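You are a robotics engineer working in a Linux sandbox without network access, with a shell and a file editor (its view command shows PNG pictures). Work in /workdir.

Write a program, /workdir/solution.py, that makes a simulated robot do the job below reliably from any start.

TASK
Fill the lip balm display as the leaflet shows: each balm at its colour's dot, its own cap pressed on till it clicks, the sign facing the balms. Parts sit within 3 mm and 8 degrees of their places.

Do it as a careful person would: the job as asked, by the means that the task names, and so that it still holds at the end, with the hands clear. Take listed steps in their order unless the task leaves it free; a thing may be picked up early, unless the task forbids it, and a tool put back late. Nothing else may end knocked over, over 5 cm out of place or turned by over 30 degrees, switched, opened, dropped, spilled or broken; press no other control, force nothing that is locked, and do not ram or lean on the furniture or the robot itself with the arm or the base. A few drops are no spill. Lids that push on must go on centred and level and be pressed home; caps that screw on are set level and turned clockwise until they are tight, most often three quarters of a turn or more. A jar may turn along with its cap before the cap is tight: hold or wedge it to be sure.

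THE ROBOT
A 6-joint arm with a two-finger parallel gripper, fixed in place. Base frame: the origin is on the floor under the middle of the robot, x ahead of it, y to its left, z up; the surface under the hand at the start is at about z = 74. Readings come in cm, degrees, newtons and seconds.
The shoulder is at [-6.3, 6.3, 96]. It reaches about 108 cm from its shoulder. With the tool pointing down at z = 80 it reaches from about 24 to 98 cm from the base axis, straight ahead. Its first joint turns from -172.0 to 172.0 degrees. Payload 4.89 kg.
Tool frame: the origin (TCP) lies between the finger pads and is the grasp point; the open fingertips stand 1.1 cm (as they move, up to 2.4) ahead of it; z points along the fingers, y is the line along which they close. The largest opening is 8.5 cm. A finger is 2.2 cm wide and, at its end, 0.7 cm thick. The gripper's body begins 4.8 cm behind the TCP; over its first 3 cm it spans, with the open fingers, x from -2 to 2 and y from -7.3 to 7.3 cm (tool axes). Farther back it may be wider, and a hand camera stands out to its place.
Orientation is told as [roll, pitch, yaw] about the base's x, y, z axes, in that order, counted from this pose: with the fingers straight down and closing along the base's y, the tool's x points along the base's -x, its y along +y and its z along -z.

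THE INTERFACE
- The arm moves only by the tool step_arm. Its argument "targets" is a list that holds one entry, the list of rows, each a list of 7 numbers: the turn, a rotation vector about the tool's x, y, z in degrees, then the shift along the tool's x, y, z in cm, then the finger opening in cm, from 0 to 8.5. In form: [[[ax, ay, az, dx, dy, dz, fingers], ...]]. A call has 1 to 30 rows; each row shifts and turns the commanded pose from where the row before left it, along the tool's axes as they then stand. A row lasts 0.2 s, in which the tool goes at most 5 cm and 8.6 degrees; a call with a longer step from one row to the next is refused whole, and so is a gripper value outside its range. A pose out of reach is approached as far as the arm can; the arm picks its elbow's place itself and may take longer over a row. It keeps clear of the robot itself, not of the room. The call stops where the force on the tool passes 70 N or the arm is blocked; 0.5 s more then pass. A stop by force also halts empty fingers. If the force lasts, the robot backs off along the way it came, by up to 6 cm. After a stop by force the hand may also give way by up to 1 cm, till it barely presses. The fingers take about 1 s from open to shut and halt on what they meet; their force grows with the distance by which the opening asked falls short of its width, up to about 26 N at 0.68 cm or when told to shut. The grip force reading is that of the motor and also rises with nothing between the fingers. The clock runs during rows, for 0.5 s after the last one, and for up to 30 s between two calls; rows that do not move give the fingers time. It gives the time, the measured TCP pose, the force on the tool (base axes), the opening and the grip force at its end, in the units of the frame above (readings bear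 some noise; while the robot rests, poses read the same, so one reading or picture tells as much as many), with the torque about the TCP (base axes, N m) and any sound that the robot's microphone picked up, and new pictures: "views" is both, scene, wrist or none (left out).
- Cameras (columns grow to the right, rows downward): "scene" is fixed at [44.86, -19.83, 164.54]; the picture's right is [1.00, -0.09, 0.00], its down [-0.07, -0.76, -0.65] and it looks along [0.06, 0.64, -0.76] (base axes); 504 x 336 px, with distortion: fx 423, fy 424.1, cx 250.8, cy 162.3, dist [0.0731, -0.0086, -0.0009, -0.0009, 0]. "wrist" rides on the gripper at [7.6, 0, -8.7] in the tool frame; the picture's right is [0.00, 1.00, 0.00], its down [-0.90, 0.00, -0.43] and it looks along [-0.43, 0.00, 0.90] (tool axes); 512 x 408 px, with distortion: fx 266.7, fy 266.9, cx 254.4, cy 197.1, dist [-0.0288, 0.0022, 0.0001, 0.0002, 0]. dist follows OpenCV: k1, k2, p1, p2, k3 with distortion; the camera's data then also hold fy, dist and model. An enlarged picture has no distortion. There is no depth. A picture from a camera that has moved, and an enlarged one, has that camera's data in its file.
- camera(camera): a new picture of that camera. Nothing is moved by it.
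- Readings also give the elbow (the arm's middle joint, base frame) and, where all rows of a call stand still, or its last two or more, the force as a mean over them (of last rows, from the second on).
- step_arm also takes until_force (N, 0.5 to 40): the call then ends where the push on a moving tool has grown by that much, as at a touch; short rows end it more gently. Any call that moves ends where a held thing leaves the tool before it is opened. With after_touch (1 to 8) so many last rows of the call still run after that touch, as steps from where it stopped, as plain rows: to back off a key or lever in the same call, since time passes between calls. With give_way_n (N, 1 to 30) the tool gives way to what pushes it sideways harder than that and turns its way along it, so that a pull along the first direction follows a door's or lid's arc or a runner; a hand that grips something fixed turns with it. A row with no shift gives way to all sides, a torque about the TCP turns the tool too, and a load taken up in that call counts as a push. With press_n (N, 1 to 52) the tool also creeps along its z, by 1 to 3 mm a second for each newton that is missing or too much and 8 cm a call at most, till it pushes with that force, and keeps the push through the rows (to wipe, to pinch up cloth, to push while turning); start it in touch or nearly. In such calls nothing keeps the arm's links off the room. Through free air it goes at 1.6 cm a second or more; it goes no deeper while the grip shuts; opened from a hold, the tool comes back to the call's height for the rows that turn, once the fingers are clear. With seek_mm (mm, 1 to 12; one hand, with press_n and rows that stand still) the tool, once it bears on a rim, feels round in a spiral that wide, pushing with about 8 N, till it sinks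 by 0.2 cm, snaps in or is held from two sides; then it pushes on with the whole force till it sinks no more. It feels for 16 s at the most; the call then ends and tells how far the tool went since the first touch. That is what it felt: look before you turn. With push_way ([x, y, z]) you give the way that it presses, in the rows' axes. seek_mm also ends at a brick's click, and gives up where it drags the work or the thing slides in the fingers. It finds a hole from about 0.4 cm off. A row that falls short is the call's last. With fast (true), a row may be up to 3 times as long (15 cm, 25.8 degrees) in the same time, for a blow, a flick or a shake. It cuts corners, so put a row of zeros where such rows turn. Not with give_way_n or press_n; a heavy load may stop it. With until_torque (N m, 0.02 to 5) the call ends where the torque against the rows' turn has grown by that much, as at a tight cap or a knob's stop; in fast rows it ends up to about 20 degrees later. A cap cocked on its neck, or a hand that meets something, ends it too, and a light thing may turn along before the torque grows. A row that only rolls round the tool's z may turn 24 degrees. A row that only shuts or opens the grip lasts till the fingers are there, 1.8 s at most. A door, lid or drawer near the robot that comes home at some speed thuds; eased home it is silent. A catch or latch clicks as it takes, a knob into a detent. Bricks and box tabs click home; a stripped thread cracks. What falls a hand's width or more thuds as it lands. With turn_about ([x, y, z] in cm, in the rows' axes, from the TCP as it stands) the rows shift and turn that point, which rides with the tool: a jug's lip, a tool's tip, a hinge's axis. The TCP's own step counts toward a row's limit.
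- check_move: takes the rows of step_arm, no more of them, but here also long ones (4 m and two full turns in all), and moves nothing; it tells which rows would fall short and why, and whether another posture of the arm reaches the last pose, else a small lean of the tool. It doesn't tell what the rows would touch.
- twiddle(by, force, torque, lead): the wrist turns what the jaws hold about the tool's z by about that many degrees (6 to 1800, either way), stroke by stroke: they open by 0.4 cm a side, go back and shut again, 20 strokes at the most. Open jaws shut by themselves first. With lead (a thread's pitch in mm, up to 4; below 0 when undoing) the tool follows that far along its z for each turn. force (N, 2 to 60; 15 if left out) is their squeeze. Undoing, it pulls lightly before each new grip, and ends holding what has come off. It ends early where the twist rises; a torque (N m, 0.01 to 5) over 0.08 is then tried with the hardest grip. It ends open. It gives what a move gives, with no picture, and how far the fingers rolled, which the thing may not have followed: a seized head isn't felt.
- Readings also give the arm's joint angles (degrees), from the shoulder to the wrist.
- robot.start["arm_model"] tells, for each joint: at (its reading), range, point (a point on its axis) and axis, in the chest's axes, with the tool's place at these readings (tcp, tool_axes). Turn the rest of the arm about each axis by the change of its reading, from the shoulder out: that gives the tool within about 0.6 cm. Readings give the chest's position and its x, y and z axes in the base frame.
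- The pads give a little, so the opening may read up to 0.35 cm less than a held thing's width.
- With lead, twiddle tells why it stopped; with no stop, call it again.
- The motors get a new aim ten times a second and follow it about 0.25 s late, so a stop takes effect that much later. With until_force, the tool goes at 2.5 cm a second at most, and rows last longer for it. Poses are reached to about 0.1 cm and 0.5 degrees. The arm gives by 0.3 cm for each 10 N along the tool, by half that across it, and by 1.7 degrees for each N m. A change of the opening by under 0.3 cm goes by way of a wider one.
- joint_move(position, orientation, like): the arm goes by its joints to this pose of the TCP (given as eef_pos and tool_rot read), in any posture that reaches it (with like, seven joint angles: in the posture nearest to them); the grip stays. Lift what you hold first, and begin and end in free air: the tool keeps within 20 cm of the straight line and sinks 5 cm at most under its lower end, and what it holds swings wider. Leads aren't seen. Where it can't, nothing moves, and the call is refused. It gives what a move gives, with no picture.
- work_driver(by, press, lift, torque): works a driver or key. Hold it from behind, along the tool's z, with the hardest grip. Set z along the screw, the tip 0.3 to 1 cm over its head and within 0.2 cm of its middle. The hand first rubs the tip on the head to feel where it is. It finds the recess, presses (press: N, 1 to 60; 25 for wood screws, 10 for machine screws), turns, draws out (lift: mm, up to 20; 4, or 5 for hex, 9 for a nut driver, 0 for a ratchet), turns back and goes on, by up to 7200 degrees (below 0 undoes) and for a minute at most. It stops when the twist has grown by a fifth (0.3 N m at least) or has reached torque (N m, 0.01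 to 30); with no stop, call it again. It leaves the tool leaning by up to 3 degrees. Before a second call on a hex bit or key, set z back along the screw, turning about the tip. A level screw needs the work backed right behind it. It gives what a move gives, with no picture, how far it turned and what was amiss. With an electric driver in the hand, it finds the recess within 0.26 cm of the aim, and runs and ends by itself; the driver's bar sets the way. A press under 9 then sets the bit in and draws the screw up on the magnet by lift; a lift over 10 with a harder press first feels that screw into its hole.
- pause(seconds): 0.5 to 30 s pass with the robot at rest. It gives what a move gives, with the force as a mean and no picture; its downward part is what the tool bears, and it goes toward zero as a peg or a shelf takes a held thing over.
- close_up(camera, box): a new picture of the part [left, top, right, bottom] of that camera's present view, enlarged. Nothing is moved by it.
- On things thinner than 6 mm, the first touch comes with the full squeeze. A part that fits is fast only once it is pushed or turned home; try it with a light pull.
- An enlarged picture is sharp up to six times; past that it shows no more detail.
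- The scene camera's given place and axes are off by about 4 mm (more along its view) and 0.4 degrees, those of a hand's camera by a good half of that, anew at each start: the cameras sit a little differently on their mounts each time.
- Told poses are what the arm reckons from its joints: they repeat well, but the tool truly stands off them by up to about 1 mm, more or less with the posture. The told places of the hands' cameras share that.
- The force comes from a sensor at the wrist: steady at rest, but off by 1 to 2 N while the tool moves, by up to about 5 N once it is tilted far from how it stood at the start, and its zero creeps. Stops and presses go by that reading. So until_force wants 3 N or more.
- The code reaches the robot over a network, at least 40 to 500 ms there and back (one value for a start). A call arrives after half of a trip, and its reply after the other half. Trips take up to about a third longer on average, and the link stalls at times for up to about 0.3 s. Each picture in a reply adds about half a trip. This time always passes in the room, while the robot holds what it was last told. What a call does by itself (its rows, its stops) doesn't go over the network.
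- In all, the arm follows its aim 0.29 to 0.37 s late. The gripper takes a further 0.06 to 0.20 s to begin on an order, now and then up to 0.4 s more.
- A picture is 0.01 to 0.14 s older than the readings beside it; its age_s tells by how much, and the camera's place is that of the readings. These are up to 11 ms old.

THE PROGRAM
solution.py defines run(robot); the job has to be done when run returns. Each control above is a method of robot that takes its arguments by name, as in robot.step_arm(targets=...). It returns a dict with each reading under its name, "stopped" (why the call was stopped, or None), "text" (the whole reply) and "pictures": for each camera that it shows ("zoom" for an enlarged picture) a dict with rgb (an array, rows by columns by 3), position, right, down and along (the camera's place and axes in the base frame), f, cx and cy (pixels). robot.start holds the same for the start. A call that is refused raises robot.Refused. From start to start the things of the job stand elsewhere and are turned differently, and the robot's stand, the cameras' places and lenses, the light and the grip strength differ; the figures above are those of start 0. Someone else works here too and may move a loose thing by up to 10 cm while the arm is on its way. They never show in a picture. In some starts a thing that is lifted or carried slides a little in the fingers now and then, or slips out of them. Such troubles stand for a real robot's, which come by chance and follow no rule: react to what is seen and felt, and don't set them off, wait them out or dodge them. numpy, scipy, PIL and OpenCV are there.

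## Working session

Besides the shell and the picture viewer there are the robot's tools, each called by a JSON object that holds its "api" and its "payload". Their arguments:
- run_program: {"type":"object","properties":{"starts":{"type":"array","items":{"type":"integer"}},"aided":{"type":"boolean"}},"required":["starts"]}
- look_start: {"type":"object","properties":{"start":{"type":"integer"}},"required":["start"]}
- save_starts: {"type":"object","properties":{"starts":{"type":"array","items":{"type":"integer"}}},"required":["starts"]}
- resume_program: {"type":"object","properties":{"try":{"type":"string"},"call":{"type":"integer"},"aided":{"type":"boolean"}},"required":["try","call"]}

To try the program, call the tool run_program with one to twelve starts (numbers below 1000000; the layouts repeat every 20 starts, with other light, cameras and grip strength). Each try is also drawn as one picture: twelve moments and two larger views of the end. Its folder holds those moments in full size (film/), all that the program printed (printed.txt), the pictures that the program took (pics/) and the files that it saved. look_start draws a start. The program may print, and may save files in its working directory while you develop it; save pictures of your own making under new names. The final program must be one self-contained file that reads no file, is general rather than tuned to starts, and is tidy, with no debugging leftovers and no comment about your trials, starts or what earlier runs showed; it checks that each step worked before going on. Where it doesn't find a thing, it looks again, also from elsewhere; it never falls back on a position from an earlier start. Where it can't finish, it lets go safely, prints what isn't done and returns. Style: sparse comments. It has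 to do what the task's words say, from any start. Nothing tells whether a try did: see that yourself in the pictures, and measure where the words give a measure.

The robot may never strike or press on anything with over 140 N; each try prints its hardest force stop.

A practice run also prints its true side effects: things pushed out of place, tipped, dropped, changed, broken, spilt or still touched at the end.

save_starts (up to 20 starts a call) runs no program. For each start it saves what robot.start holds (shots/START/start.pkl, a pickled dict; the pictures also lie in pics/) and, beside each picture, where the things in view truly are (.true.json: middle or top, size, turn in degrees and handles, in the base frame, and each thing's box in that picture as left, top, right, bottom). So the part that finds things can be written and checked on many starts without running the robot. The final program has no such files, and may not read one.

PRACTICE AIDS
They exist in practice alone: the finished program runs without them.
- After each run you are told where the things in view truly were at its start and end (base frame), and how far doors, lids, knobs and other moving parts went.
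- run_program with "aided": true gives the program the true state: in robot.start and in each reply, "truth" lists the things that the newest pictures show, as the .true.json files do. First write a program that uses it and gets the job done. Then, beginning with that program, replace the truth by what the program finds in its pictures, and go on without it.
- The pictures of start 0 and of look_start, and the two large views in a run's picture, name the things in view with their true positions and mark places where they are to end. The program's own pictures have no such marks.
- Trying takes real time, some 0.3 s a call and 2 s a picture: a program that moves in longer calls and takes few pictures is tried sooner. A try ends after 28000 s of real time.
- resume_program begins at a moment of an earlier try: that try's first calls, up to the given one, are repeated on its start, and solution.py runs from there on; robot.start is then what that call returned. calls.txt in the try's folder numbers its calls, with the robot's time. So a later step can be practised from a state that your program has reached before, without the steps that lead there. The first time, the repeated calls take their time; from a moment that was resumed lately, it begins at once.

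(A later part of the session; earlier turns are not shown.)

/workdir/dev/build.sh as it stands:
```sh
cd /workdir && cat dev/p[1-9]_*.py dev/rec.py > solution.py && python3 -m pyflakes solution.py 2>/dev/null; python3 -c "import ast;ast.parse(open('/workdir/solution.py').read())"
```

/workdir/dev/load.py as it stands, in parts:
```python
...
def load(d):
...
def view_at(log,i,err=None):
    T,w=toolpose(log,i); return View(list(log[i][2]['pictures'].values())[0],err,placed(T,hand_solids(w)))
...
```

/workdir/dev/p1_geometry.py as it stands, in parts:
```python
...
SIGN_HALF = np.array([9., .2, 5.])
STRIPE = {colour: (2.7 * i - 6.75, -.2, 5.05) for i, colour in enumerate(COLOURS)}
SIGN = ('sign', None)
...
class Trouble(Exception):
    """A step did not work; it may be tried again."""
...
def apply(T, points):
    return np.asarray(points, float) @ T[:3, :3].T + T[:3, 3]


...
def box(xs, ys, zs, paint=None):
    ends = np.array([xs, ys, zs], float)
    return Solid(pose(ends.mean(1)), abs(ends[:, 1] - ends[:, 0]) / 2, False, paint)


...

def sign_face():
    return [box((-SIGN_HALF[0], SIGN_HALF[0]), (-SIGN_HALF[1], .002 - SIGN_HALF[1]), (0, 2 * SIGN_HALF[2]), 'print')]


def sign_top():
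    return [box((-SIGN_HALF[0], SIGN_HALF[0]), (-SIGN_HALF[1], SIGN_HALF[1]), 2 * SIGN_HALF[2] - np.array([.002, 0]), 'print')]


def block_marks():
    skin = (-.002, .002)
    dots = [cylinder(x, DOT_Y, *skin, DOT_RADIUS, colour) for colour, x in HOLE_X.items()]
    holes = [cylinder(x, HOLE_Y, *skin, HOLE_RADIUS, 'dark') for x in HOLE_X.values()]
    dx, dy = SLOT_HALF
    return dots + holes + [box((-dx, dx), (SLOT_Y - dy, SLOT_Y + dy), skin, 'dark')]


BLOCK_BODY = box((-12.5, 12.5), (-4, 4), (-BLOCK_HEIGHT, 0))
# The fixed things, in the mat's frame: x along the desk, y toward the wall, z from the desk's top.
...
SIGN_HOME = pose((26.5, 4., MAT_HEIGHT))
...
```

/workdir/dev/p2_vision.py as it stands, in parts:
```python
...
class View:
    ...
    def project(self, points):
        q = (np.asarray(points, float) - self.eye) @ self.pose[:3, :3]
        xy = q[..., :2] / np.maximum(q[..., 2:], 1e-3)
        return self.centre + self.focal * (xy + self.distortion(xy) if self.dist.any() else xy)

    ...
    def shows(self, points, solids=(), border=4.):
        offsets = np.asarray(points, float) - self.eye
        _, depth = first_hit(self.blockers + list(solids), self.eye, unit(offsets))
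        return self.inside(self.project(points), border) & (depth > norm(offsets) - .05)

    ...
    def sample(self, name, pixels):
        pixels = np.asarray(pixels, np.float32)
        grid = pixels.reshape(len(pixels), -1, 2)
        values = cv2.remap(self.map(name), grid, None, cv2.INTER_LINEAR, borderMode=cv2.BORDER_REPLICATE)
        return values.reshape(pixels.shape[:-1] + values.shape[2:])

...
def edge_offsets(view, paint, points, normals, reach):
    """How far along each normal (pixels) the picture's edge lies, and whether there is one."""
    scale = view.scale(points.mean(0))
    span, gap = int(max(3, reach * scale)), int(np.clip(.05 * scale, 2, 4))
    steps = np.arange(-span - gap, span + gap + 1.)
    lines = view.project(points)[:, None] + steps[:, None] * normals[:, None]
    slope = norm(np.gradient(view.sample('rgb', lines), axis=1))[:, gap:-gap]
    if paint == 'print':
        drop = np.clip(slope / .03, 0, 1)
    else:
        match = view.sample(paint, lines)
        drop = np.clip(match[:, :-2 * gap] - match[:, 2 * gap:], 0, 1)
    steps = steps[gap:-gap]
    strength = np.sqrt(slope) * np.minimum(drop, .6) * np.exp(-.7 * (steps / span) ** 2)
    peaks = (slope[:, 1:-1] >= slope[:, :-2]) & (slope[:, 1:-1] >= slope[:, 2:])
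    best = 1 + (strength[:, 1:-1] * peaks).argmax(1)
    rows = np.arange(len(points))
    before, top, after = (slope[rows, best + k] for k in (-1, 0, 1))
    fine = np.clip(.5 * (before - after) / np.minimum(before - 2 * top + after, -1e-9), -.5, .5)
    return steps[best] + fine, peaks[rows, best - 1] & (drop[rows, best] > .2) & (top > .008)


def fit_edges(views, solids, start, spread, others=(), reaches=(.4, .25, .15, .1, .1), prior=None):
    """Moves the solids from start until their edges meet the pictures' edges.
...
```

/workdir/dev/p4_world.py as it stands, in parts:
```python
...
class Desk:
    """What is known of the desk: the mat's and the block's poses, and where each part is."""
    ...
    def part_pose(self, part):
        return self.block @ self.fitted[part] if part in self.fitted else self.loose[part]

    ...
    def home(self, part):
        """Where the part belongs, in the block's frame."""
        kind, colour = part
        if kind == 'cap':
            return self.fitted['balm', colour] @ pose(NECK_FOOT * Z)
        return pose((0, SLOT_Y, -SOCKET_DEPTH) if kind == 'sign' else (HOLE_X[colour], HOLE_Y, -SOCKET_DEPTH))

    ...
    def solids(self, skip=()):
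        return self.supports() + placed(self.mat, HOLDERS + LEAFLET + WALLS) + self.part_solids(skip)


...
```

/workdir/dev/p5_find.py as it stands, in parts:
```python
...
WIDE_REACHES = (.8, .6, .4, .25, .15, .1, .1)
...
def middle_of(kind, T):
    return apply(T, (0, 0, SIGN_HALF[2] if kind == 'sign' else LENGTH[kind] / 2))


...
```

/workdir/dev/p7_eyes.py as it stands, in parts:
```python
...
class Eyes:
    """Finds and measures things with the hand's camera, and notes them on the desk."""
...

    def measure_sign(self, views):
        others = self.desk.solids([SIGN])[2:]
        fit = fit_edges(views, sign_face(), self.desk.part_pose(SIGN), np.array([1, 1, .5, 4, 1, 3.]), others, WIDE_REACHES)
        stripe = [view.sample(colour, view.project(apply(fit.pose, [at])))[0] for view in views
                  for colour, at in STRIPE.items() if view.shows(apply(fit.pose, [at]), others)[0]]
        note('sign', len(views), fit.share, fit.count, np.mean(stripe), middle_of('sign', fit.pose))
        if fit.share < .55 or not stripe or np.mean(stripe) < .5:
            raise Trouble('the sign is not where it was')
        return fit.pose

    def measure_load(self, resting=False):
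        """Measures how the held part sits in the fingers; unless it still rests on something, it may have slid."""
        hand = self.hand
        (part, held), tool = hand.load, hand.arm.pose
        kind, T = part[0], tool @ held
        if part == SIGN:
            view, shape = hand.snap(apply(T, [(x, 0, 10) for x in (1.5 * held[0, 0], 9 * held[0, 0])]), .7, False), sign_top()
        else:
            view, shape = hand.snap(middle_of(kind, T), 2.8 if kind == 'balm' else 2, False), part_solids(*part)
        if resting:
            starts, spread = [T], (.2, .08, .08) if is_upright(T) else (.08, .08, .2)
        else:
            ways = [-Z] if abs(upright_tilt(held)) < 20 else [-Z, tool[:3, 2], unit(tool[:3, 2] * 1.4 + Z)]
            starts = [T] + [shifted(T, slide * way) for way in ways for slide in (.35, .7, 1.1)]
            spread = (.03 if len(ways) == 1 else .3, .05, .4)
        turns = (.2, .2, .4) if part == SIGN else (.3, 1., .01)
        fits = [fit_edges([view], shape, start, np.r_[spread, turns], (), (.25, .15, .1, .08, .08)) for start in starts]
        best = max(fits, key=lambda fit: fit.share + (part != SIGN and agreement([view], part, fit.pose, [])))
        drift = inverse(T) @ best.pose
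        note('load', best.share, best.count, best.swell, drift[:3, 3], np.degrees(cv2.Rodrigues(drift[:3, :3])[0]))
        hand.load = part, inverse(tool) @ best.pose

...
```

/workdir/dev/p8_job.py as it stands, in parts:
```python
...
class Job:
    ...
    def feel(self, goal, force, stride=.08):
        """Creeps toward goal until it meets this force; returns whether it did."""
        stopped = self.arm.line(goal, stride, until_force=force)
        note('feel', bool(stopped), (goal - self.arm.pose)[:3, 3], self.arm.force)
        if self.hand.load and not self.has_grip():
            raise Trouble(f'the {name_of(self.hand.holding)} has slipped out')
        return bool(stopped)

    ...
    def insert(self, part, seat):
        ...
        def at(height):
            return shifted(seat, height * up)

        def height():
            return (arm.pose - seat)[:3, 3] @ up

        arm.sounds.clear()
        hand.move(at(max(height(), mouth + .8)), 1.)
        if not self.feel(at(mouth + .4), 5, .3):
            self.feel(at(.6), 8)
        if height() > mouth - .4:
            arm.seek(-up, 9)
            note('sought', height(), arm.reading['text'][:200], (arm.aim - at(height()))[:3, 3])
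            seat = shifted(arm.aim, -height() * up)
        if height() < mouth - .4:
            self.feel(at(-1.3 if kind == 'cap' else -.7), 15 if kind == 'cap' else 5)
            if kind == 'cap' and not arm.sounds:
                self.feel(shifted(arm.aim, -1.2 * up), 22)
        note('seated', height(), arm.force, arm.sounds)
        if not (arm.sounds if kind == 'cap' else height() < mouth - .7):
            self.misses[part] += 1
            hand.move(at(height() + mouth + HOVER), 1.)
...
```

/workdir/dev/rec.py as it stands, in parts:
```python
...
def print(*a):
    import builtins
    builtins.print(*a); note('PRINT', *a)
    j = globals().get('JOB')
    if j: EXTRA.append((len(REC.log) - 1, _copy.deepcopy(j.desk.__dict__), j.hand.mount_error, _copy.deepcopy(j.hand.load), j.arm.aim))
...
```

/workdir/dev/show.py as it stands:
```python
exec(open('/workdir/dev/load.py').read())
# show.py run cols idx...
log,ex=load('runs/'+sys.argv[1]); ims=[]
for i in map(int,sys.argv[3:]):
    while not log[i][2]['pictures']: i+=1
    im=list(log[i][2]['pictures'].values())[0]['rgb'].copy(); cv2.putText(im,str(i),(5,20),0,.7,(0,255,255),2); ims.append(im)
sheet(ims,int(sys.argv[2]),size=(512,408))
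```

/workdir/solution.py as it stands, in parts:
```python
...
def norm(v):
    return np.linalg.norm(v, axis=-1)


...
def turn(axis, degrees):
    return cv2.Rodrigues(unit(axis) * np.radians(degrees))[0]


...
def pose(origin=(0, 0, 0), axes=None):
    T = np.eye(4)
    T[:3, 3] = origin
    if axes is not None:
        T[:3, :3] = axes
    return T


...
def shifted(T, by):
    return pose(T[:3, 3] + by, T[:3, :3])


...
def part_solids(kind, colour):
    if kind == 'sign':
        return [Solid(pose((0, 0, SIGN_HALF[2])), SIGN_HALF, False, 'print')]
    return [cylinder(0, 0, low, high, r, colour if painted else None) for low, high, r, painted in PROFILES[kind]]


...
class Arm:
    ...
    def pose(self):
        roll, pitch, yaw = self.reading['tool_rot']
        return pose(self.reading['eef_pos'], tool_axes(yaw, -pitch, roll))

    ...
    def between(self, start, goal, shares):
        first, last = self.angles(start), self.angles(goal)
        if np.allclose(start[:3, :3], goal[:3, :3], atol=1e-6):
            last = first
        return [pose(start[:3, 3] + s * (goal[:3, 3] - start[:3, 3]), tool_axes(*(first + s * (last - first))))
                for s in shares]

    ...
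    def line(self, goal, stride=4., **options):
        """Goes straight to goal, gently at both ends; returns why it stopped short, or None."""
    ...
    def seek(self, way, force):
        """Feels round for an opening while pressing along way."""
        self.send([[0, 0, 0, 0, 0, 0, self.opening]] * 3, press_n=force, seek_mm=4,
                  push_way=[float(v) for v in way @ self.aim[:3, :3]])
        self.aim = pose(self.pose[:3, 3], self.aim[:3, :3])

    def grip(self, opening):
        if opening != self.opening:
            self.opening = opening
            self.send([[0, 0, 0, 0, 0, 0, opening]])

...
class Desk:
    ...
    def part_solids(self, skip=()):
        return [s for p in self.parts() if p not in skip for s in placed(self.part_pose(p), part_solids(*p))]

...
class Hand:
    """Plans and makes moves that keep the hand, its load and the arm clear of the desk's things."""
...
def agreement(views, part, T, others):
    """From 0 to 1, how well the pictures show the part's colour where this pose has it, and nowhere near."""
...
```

```bash
cd /workdir && grep -H " load " runs/009_*/notes.txt | awk '$4<0.62' | cut -c10-110; python3 dev/show.py 009_start29 3 308 313 337
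```

```text
start20/notes.txt:29 t70 load 0.57 42 -0.00 [0.02 0.01 0.00] [-0.01 -0.11 0.00]
start20/notes.txt:76 t153 load 0.36 44 -0.00 [0.03 0.03 -0.00] [-0.03 -0.19 0.00]
start20/notes.txt:81 t161 load 0.28 43 0.00 [0.00 -0.00 -0.01] [0.02 0.01 0.00]
start20/notes.txt:100 t194 load 0.39 46 -0.00 [-0.03 0.06 -0.01] [0.02 -0.12 0.00]
start20/notes.txt:105 t203 load 0.30 46 0.00 [0.00 0.00 0.04] [-0.01 0.05 0.00]
start20/notes.txt:129 t245 load 0.42 53 -0.00 [0.00 -0.00 -0.04] [0.04 -0.02 0.00]
start20/notes.txt:190 t361 load 0.54 48 -0.00 [0.04 0.01 -0.00] [-0.02 -0.34 -0.00]
start20/notes.txt:310 t572 load 0.26 23 -0.00 [-0.02 0.05 -0.01] [-0.02 -0.07 0.00]
start20/notes.txt:335 t613 load 0.42 24 -0.00 [-0.02 0.06 -0.01] [-0.01 -0.03 -0.00]
start20/notes.txt:364 t667 load 0.58 36 0.00 [0.03 0.04 0.00] [-0.02 0.03 0.00]
start20/notes.txt:413 t755 load 0.57 35 0.00 [0.01 0.03 0.05] [0.01 -0.09 0.00]
start21/notes.txt:52 t108 load 0.43 44 -0.00 [0.02 0.02 0.01] [-0.02 0.05 -0.00]
start21/notes.txt:105 t201 load 0.56 43 -0.00 [-0.00 0.02 -0.05] [0.02 0.14 0.00]
start21/notes.txt:123 t232 load 0.49 43 -0.00 [-0.00 0.03 0.00] [-0.06 -0.08 -0.00]
start21/notes.txt:128 t242 load 0.40 43 -0.00 [0.00 -0.00 0.02] [0.02 -0.06 0.00]
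start21/notes.txt:152 t282 load 0.52 48 -0.00 [0.00 0.00 0.03] [0.02 -0.03 -0.00]
start22/notes.txt:29 t71 load 0.56 52 -0.00 [0.01 0.05 -0.01] [-0.08 -0.14 0.00]
start22/notes.txt:53 t115 load 0.54 50 -0.00 [0.03 0.10 -0.01] [-0.12 -0.24 0.00]
start22/notes.txt:77 t158 load 0.55 47 0.00 [-0.01 0.08 -0.01] [-0.18 -0.20 0.00]
start22/notes.txt:106 t211 load 0.57 68 -0.02 [-0.00 -0.00 0.00] [0.08 0.02 -0.00]
start22/notes.txt:130 t256 load 0.43 58 -0.00 [-0.00 0.03 -0.08] [-0.01 0.25 0.00]
start22/notes.txt:149 t289 load 0.49 63 -0.00 [-0.01 0.10 -0.01] [-0.11 -0.00 0.00]
start22/notes.txt:254 t479 load 0.53 40 -0.00 [0.00 0.03 0.04] [-0.05 0.11 0.00]
start22/notes.txt:274 t516 load 0.00 24 0.00 [0.00 0.00 0.00] [0.00 0.00 0.00]
start22/notes.txt:327 t628 load 0.50 28 -0.00 [0.00 -0.02 -0.02] [0.00 -0.04 0.00]
start23/notes.txt:29 t68 load 0.42 40 0.00 [0.00 -0.03 -0.00] [0.04 0.00 -0.00]
start23/notes.txt:105 t202 load 0.43 47 -0.00 [0.01 -0.01 -0.03] [-0.01 0.09 -0.00]
start23/notes.txt:124 t234 load 0.42 45 -0.00 [0.02 -0.01 -0.00] [-0.00 -0.33 -0.00]
start23/notes.txt:129 t244 load 0.48 46 -0.00 [0.00 -0.00 0.02] [-0.01 -0.14 0.00]
start23/notes.txt:169 t320 load 0.43 44 -0.00 [0.04 -0.00 -0.01] [0.00 -0.49 -0.00]
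start23/notes.txt:174 t330 load 0.48 44 -0.00 [-0.00 -0.01 -0.05] [0.05 0.13 -0.00]
start23/notes.txt:244 t451 load 0.57 28 0.00 [-0.02 0.08 0.01] [-0.03 0.11 0.00]
start23/notes.txt:347 t636 load 0.50 22 0.00 [-0.02 -0.02 0.05] [0.01 -0.10 -0.00]
start23/notes.txt:372 t682 load 0.55 22 -0.00 [-0.00 -0.01 0.05] [0.01 0.02 -0.00]
start26/notes.txt:29 t76 load 0.51 41 -0.00 [0.03 0.00 -0.00] [0.02 0.01 0.00]
start26/notes.txt:82 t186 load 0.59 46 -0.00 [-0.00 -0.00 -0.04] [0.02 0.17 -0.00]
start26/notes.txt:101 t225 load 0.59 46 0.00 [0.02 0.02 -0.01] [-0.16 -0.33 -0.00]
start26/notes.txt:106 t236 load 0.43 54 -0.01 [0.01 0.07 -0.07] [-0.09 -0.36 0.00]
start26/notes.txt:125 t274 load 0.61 44 -0.01 [0.06 -0.01 -0.01] [0.18 -0.34 0.00]
start26/notes.txt:149 t328 load 0.58 43 -0.00 [0.00 -0.03 0.03] [0.10 -0.12 0.00]
start26/notes.txt:190 t419 load 0.51 45 0.00 [-0.01 -0.02 -0.01] [0.03 -0.19 0.00]
start27/notes.txt:39 t90 load 0.44 57 -0.00 [-0.03 0.05 0.00] [-0.08 -0.10 0.00]
start27/notes.txt:62 t132 load 0.61 46 -0.00 [0.02 0.08 -0.01] [-0.16 -0.32 -0.00]
start27/notes.txt:109 t212 load 0.32 47 0.00 [-0.02 0.03 -0.00] [-0.06 -0.02 -0.00]
start27/notes.txt:114 t220 load 0.46 46 -0.00 [0.00 0.03 -0.02] [-0.05 0.27 -0.00]
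start27/notes.txt:133 t252 load 0.39 44 -0.00 [0.01 0.05 0.00] [-0.05 -0.01 -0.00]
start27/notes.txt:138 t261 load 0.43 44 -0.00 [0.00 -0.01 0.01] [0.05 -0.01 0.00]
start27/notes.txt:162 t301 load 0.38 47 -0.00 [0.00 -0.01 0.01] [0.05 0.03 -0.00]
start27/notes.txt:237 t429 load 0.38 24 0.00 [-0.00 -0.00 0.00] [-0.00 0.05 0.00]
start27/notes.txt:257 t460 load 0.44 25 -0.00 [-0.03 0.07 -0.00] [-0.01 -0.02 -0.00]
start27/notes.txt:262 t469 load 0.42 24 0.00 [0.00 -0.01 0.02] [0.00 0.01 0.00]
start27/notes.txt:287 t510 load 0.42 24 -0.00 [-0.00 -0.05 -0.03] [0.02 0.01 -0.00]
start29/notes.txt:81 t166 load 0.52 50 -0.00 [-0.02 -0.01 0.01] [0.08 0.31 -0.00]
start29/notes.txt:100 t201 load 0.33 46 -0.00 [0.00 -0.01 -0.00] [0.03 -0.02 0.00]
start29/notes.txt:105 t210 load 0.36 45 -0.00 [-0.01 -0.00 -0.02] [0.04 0.25 -0.00]
start29/notes.txt:129 t254 load 0.49 47 -0.00 [0.00 0.00 0.03] [0.01 0.03 0.00]
start29/notes.txt:169 t337 load 0.54 46 -0.00 [0.04 -0.00 -0.01] [0.02 -0.37 0.00]
start29/notes.txt:269 t522 load 0.45 22 0.00 [-0.01 -0.00 0.01] [-0.00 0.08 -0.00]
start29/notes.txt:274 t531 load 0.45 22 -0.00 [-0.02 -0.03 0.04] [0.02 -0.01 -0.00]
start29/notes.txt:313 t607 load 0.00 22 0.00 [0.00 0.00 0.00] [0.00 0.00 0.00]
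start29/notes.txt:360 t708 load 0.58 24 -0.00 [0.01 -0.02 -0.04] [0.01 0.16 -0.00]
start31/notes.txt:30 t70 load 0.51 47 -0.00 [0.01 0.02 0.01] [-0.04 0.01 0.00]
start31/notes.txt:35 t79 load 0.60 47 -0.00 [0.00 0.03 0.03] [-0.04 0.02 -0.00]
start31/notes.txt:53 t111 load 0.43 46 0.00 [0.02 0.04 -0.00] [-0.05 0.06 -0.00]
start31/notes.txt:82 t162 load 0.48 48 -0.00 [-0.01 0.00 0.04] [-0.03 -0.09 -0.00]
start31/notes.txt:106 t204 load 0.57 47 0.00 [-0.00 0.00 -0.12] [-0.01 0.05 -0.00]
start31/notes.txt:168 t326 load 0.55 49 -0.00 [0.00 0.05 -0.01] [-0.07 -0.46 -0.00]
start31/notes.txt:214 t416 load 0.42 48 -0.00 [-0.01 0.08 -0.01] [-0.09 -0.29 -0.00]
start31/notes.txt:219 t427 load 0.53 47 -0.00 [-0.01 -0.00 0.02] [0.05 0.10 0.00]
start34/notes.txt:29 t78 load 0.34 44 0.00 [-0.01 0.01 -0.00] [-0.02 -0.04 -0.00]
start34/notes.txt:82 t189 load 0.50 50 -0.00 [0.00 -0.04 -0.08] [0.07 0.23 -0.00]
start34/notes.txt:106 t238 load 0.45 47 -0.00 [0.01 0.01 -0.00] [-0.04 0.07 0.00]
start34/notes.txt:125 t278 load 0.51 45 -0.00 [-0.02 -0.01 -0.00] [0.03 -0.18 0.00]
start34/notes.txt:130 t289 load 0.52 44 -0.00 [-0.00 0.00 -0.00] [-0.02 0.00 0.00]
start34/notes.txt:172 t388 load 0.54 48 -0.00 [-0.03 -0.03 -0.01] [0.05 -0.37 -0.00]
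start34/notes.txt:301 t663 load 0.52 25 0.00 [-0.00 0.01 -0.02] [-0.00 0.01 0.00]
start34/notes.txt:321 t706 load 0.38 24 0.00 [-0.07 0.04 -0.00] [-0.00 -0.01 -0.00]
start34/notes.txt:326 t718 load 0.50 24 -0.00 [0.00 -0.01 0.02] [0.00 0.04 0.00]
```

View /workdir/pics/a.png

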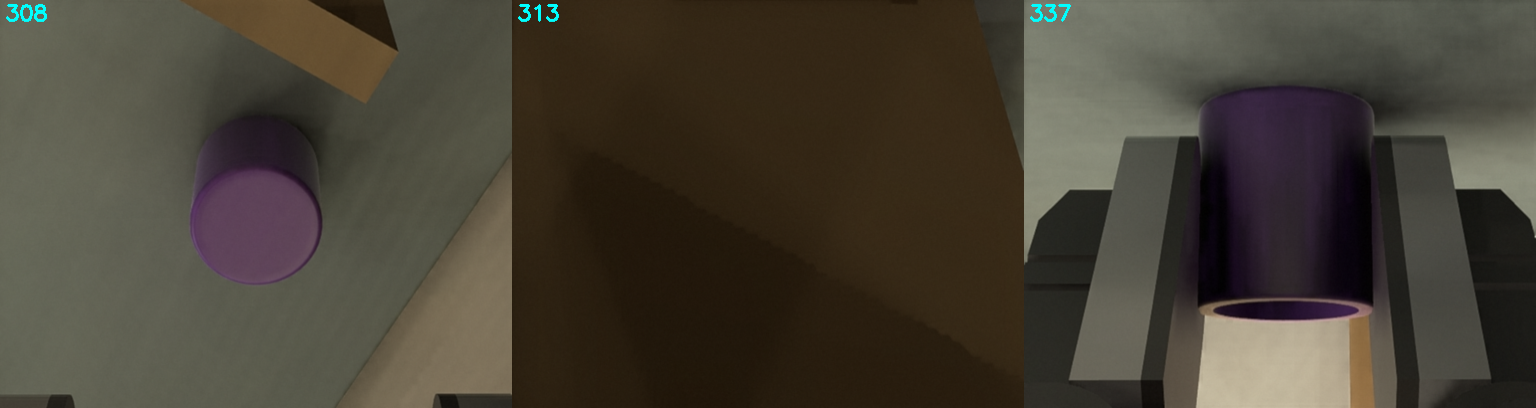

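```bash
cd /workdir && python3 - <<'EOF'
p='dev/p1_geometry.py'; s=open(p).read()
a=s.index("def sign_face()"); b=s.index("def block_marks")
s=s[:a]+s[b:]
s=s.replace("BLOCK_BODY = box(","""SIGN_FACE = box((-9, 9), (-.2, -.198), (0, 10), 'print')
SIGN_TOP = box((-9, 9), (-.2, .2), (9.998, 10.002), 'rim')
BLOCK_BODY = box(""")
open(p,'w').write(s)
p='dev/p2_vision.py'; s=open(p).read()
s=s.replace("    if paint == 'print':\n        drop","    if paint in ('print', 'rim'):\n        drop")
open(p,'w').write(s)
p='dev/p7_eyes.py'; s=open(p).read()
a=s.index("    def measure_sign("); b=s.index("    def measure_load")
s=s[:a]+'''    def measure_sign(self, views):
        """The sign's pose, if these pictures show its outline and the stripe on its face."""
        T, others, found = self.desk.part_pose(SIGN), self.desk.solids([SIGN])[2:], []
        for reaches in (WIDE_REACHES, WIDE_REACHES[2:], WIDE_REACHES[4:]):
            fit = fit_edges(views, [SIGN_FACE, SIGN_TOP], T, np.array([1, 1, .5, 4, 1, 3.]), others, reaches)
            stripe = [view.sample(colour, view.project(points))[view.shows(points, others)]
                      for view in views for colour in COLOURS for points in [apply(fit.pose, STRIPE[colour])]]
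            stripe = np.mean([seen.max() for seen in stripe if len(seen)] or [0])
            note('sign', len(views), fit.share, fit.count, stripe, middle_of('sign', fit.pose))
            if fit.share > .45 and stripe > .35:
                found.append(fit)
        if not found:
            raise Trouble('the sign is not where it was')
        return max(found, key=lambda fit: fit.share).pose

'''+s[b:]
s=s.replace("sign_top()","[SIGN_TOP]")
open(p,'w').write(s)
p='dev/p1_geometry.py'; s=open(p).read()
s=s.replace("STRIPE = {colour: (2.7 * i - 6.75, -.2, 5.05) for i, colour in enumerate(COLOURS)}","STRIPE = {colour: [(2.7 * i - 6.75, -.2, z) for z in (4.85, 5.05, 5.25)] for i, colour in enumerate(COLOURS)}")
open(p,'w').write(s)
EOF
cat > dev/t11.py <<'EOF'
exec(open('/workdir/dev/load.py').read())
np.set_printoptions(precision=2,suppress=True,linewidth=200)
out=[]
def note(*a): out.append('%.2f/%.2f/%.2f'%(a[2],a[4],a[5][2]))
for d in sorted(glob.glob('runs/009_*')):
    if '25' in d: continue
    log,ex=load(d); i,dd,err,_,_=ex[-1]
    idx=[int(l.split()[0]) for l in open(d+'/notes.txt') if l.split()[2]=='sign']
    for n,i in enumerate(idx[:3]):
        desk=Desk(); desk.__dict__.update(dd); desk.fitted=dict(desk.fitted); desk.loose={}
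        if n==0: desk.fitted.pop(SIGN); desk.loose[SIGN]=desk.mat@SIGN_HOME
        else: desk.fitted[SIGN]=desk.home(SIGN)
        js=[j for j in range(i,0,-1) if log[j][2]['pictures']][:2]
        e=Eyes.__new__(Eyes); e.desk=desk; out.clear()
        t=[t for t in log[js[0]][2]['truth'] if 'sign' in t['name']][0]
        try: T=e.measure_sign([view_at(log,j,err) for j in js]); r=middle_of('sign',T)-t['centre']
        except Trouble: r='FAIL'
        print(d[-2:],i,r,out)
EOF
python3 dev/t11.py
```

```text
20 453 [-0.03  0.02  0.03] ['1.00/1.00/79.63', '0.74/0.99/79.90', '0.41/0.00/79.34']
20 477 [-0.05 -0.    0.05] ['0.96/0.98/80.75', '0.96/0.98/80.75', '0.96/0.98/80.75']Traceback (most recent call last):
  File "/workdir/dev/t11.py", line 8, in <module>
    idx=[int(l.split()[0]) for l in open(d+'/notes.txt') if l.split()[2]=='sign']
                                                            ~~~~~~~~~^^^
IndexError: list index out of range
```

```bash
cd /workdir && sed -i "s/if l.split()\[2\]=='sign'/if l.split()[2:3]==['sign']/" dev/t11.py && python3 dev/t11.py; grep -h "mat again" runs/009_*/notes.txt | paste - - | cut -c1-150; grep -c sought runs/009_*/notes.txt | paste -s; grep -h -B1 -A8 sought runs/009_*/notes.txt | head -40
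```

```text
20 453 [-0.03  0.02  0.03] ['1.00/1.00/79.63', '0.74/0.99/79.90', '0.41/0.00/79.34']
20 477 [-0.05 -0.    0.05] ['0.96/0.98/80.75', '0.96/0.98/80.75', '0.96/0.98/80.75']
21 315 [ 0.01 -0.04  0.03] ['0.99/0.98/79.63', '0.99/0.98/79.63', '0.70/0.97/79.80']
21 342 [ 0.04 -0.13 -0.06] ['0.99/1.00/80.54', '0.52/0.69/80.18', '0.51/0.66/80.17']
22 367 [-0.05  0.    0.05] ['1.00/1.00/79.65', '1.00/1.00/79.65', '0.73/1.00/79.82']
22 391 [-0.03  0.    0.04] ['0.47/0.69/81.04', '1.00/1.00/80.84', '1.00/1.00/80.84']
22 396 [-0.02  0.    0.06] ['0.53/0.76/81.39', '0.99/1.00/80.86', '0.99/1.00/80.86']
23 387 [0.06 0.08 0.08] ['0.99/0.99/79.68', '0.99/0.99/79.68', '0.38/0.00/79.38']
23 411 [-0.    0.08  0.06] ['0.98/0.99/80.86', '0.98/0.99/80.86', '0.98/0.99/80.86']
26 360 [0.02 0.   0.06] ['0.99/0.88/79.66', '0.99/0.88/79.66', '0.99/0.88/79.66']
26 385 [ 0.08 -0.01  0.01] ['0.99/0.56/80.21', '0.99/0.56/80.21', '0.99/0.56/80.21']
26 392 [ 0.08 -0.01  0.  ] ['0.99/0.65/80.20', '0.99/0.65/80.20', '0.99/0.65/80.20']
27 351 [-0.05  0.02  0.1 ] ['0.99/0.99/79.70', '0.99/0.99/79.70', '0.99/0.99/79.70']
27 378 [-0.07 -0.02  0.1 ] ['0.97/0.77/80.90', '0.97/0.77/80.90', '0.97/0.77/80.90']
29 448 [ 0.04 -0.06  0.03] ['0.99/0.99/79.63', '0.60/0.69/79.30', '0.36/0.00/79.72']
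29 472 [ 0.06 -0.01  0.02] ['0.97/0.94/80.72', '0.97/0.94/80.72', '0.97/0.94/80.72']
31 407 [-0.07  0.04  0.08] ['1.00/1.00/79.68', '0.59/0.95/79.40', '0.45/0.00/79.58']
31 431 [-0.03  0.04  0.02] ['0.99/1.00/80.82', '0.99/1.00/80.82', '0.99/1.00/80.82']
34 341 [ 0.11 -0.03  0.08] ['1.00/1.00/79.68', '1.00/1.00/79.68', '1.00/1.00/79.68']
34 374 [0.12 0.   0.08] ['0.97/0.99/80.88', '0.97/0.99/80.88', '0.97/0.99/80.88']
8 t16 mat again [56.58 53.65] -45.25 0.13	20 t41 mat again [56.49 53.82] -44.91 0.14
8 t17 mat again [49.66 46.53] -44.89 0.13	20 t41 mat again [49.91 46.45] -45.14 0.13
8 t15 mat again [60.09 50.14] -44.80 0.14	20 t42 mat again [60.17 50.31] -44.72 0.14
8 t15 mat again [60.55 57.24] -44.91 0.13	20 t39 mat again [60.46 57.16] -45.08 0.13
8 t18 mat again [57.11 39.88] -44.93 0.15	20 t47 mat again [56.78 39.80] -44.93 0.15
17 t35 mat again [60.49 49.94] -44.85 0.14	30 t61 mat again [60.49 50.27] -44.85 0.14
8 t15 mat again [56.90 39.39] -45.00 0.14	20 t41 mat again [56.74 39.64] -45.50 0.14
8 t15 mat again [63.64 46.79] -44.73 0.14	21 t42 mat again [63.64 46.62] -45.07 0.14
8 t18 mat again [52.96 57.42] -45.01 0.14	20 t47 mat again [53.37 57.34] -45.01 0.14
runs/009_start20/notes.txt:0	runs/009_start21/notes.txt:1	runs/009_start22/notes.txt:0	runs/009_start23/notes.txt:0	runs/009_start25/notes.txt:0	runs/009_start26/notes.txt:0	runs/009_start27/notes.txt:0	runs/009_start29/notes.txt:0	runs/009_start31/notes.txt:0	runs/009_start34/notes.txt:0
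332 t598 feel True [0.08 0.03 -1.42] [-0.90 0.60 0.30]
333 t601 sought 0.54 t: 601.2
eef_pos: [39.1, 37.98, 85.64]
tool_rot: [-3.3, 1.2, 166.9]
force: [-0.7, 0.3, 0.8]
mean force: [-1.93, -0.03, 3.95]
wrist_torque: [-0.05, -0.07, -0.03]
width: 0.38
gripper_force: 39.4
joint a [-0.06 0.07 0.00]
```

```bash
cd /workdir && python3 - <<'EOF'
p='dev/p7_eyes.py'; s=open(p).read()
a=s.index("    def measure_sign("); b=s.index("    def measure_load")
s=s[:a]+'''    def measure_sign(self, views):
        """The sign's pose, if these pictures show its outline and the stripe on its face."""
        T, others = self.desk.part_pose(SIGN), self.desk.solids([SIGN])[2:]
        spread, fits = np.array([1, 1, .5, 4, 1, 3.]), []
        for y, first in product((0, .5, -.5, 1.2, -1.2), (0, 3)):
            fits.append(fit_edges(views, [SIGN_FACE, SIGN_TOP], T @ pose(y * Y), spread, others, WIDE_REACHES[first:], T))
            if fits[-1].share > .9:
                break
        best = max(fits, key=lambda fit: fit.share)
        stripe = [view.sample(colour, view.project(points))[view.shows(points, others)]
                  for view in views for colour in COLOURS for points in [apply(best.pose, STRIPE[colour])]]
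        stripe = np.mean([seen.max() for seen in stripe if len(seen)] or [0])
        note('sign', len(fits), best.share, best.count, stripe, middle_of('sign', best.pose))
        if best.share < .78 or stripe < .25:
            raise Trouble('the sign is not where it was')
        return best.pose

'''+s[b:]
s=s.replace('''        fits = [fit_edges([view], shape, start, np.r_[spread, turns], (), (.25, .15, .1, .08, .08)) for start in starts]
        best = max(fits, key=lambda fit: fit.share + (part != SIGN and agreement([view], part, fit.pose, [])))
''','''        others = self.desk.part_solids()
        fits = [fit_edges([view], shape, start, np.r_[spread, turns], others, (.25, .15, .1, .08, .08)) for start in starts]
        best = max(fits, key=lambda fit: fit.share + (part != SIGN and agreement([view], part, fit.pose, others)))
''')
open(p,'w').write(s)
p='dev/p8_job.py'; s=open(p).read()
s=s.replace('''        if not self.feel(at(mouth + .4), 5, .3):
            self.feel(at(.6), 8)
        if height() > mouth - .4:
            arm.seek(-up, 9)
            note('sought', height(), arm.reading['text'][:200], (arm.aim - at(height()))[:3, 3])
''','''        if self.feel(at(mouth + .4), 5, .3) or self.feel(at(.6), 8):
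            arm.seek(-up, 9)
            note('sought', height(), arm.reading['text'].split('\\n')[-1][:200], (arm.aim - at(height()))[:3, 3])
''')
open(p,'w').write(s)
EOF
cat > dev/inject.py <<'EOF'
# usage: inject.py start:mode ...  -> appends fault injection to solution.py
import sys,pickle
table={}
for a in sys.argv[1:]:
    st,mode=a.split(':'); e=pickle.load(open(f'/workdir/shots/{st}/start.pkl','rb'))['eef_pos']; table['%.1f %.1f'%tuple(e[:2])]=(mode,int(st))
open('/workdir/solution.py','a').write('''
_TABLE=%r
def _mode():
    m,s=_TABLE.get('%%.1f %%.1f'%%tuple(REC.start['eef_pos'][:2]),('',0))
    if 'RNG' not in globals(): globals()['RNG']=np.random.default_rng(s)
    return m
_line_up=Job.line_up
_drops=Counter()
def _drop(job):
    _drops[job.hand.holding]+=1; note('INJECT drop',job.hand.holding,job.arm.pose[:3,3]); job.arm.grip(3.); job.arm.grip(0.); raise Trouble('injected drop')
def _bad_line_up(self,part):
    seat=_line_up(self,part); m=_mode()
    if seat is not None and m=='side':
        e=turn(Z,RNG.uniform(0,360))@X*RNG.uniform(.2,.4); note('INJECT',e); seat=shifted(seat,e)
    if seat is not None and m=='hover' and part!=SIGN and not _drops[part] and RNG.random()<.35:
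        self.arm.line(shifted(self.arm.aim,turn(Z,RNG.uniform(0,360))@X*RNG.uniform(0,1.2)+Z*RNG.uniform(0,3)),1.); _drop(self)
    return seat
Job.line_up=_bad_line_up
_move=Hand.move
def _bad_move(self,goal,stride=2.,**o):
    m=_mode()
    if self.load and stride>4 and not _drops[self.holding] and norm((goal-self.arm.aim)[:2,3])>5 and (m=='carry' and self.holding!=SIGN and RNG.random()<.4 or m=='sign' and self.holding==SIGN and RNG.random()<.7):
        _move(self,self.arm.between(self.arm.aim,goal,[RNG.uniform(.1,1)])[0],stride); _drop(JOB)
    _move(self,goal,stride,**o)
Hand.move=_bad_move
'''%table)
EOF
python3 dev/t11.py | cut -c1-70 | paste - -; sh dev/build.sh; python3 dev/inject.py 24:side 30:side 32:hover 35:hover 36:carry 37:carry; python3 -c "import solution"
```

```text
20 453 [-0.03  0.02  0.03] ['1.00/1.00/79.63']	20 477 [-0.05 -0.    0.05] ['0.96/0.98/80.75']
21 315 [ 0.01 -0.04  0.03] ['0.99/0.98/79.63']	21 342 [ 0.04 -0.13 -0.06] ['0.99/1.00/80.54']
22 367 [-0.05  0.    0.05] ['1.00/1.00/79.65']	22 391 [-0.03  0.    0.04] ['1.00/1.00/80.84']
22 396 [-0.02  0.    0.06] ['0.99/1.00/80.86']	23 387 [0.06 0.08 0.08] ['0.99/0.99/79.68']
23 411 [-0.    0.08  0.06] ['0.98/0.99/80.86']	26 360 [0.02 0.   0.06] ['0.99/0.88/79.66']
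26 385 [ 0.08 -0.01  0.01] ['0.99/0.56/80.21']	26 392 [ 0.08 -0.01  0.  ] ['0.99/0.65/80.20']
27 351 [-0.05  0.02  0.1 ] ['0.99/0.99/79.70']	27 378 [-0.07 -0.02  0.1 ] ['0.97/0.77/80.90']
29 448 [ 0.04 -0.06  0.03] ['0.99/0.99/79.63']	29 472 [ 0.06 -0.01  0.02] ['0.97/0.94/80.72']
31 407 [-0.07  0.04  0.08] ['1.00/1.00/79.68']	31 431 [-0.03  0.04  0.02] ['0.99/1.00/80.82']
34 341 [ 0.11 -0.03  0.08] ['1.00/1.00/79.68']	34 374 [0.12 0.   0.08] ['0.97/0.99/80.88']
```

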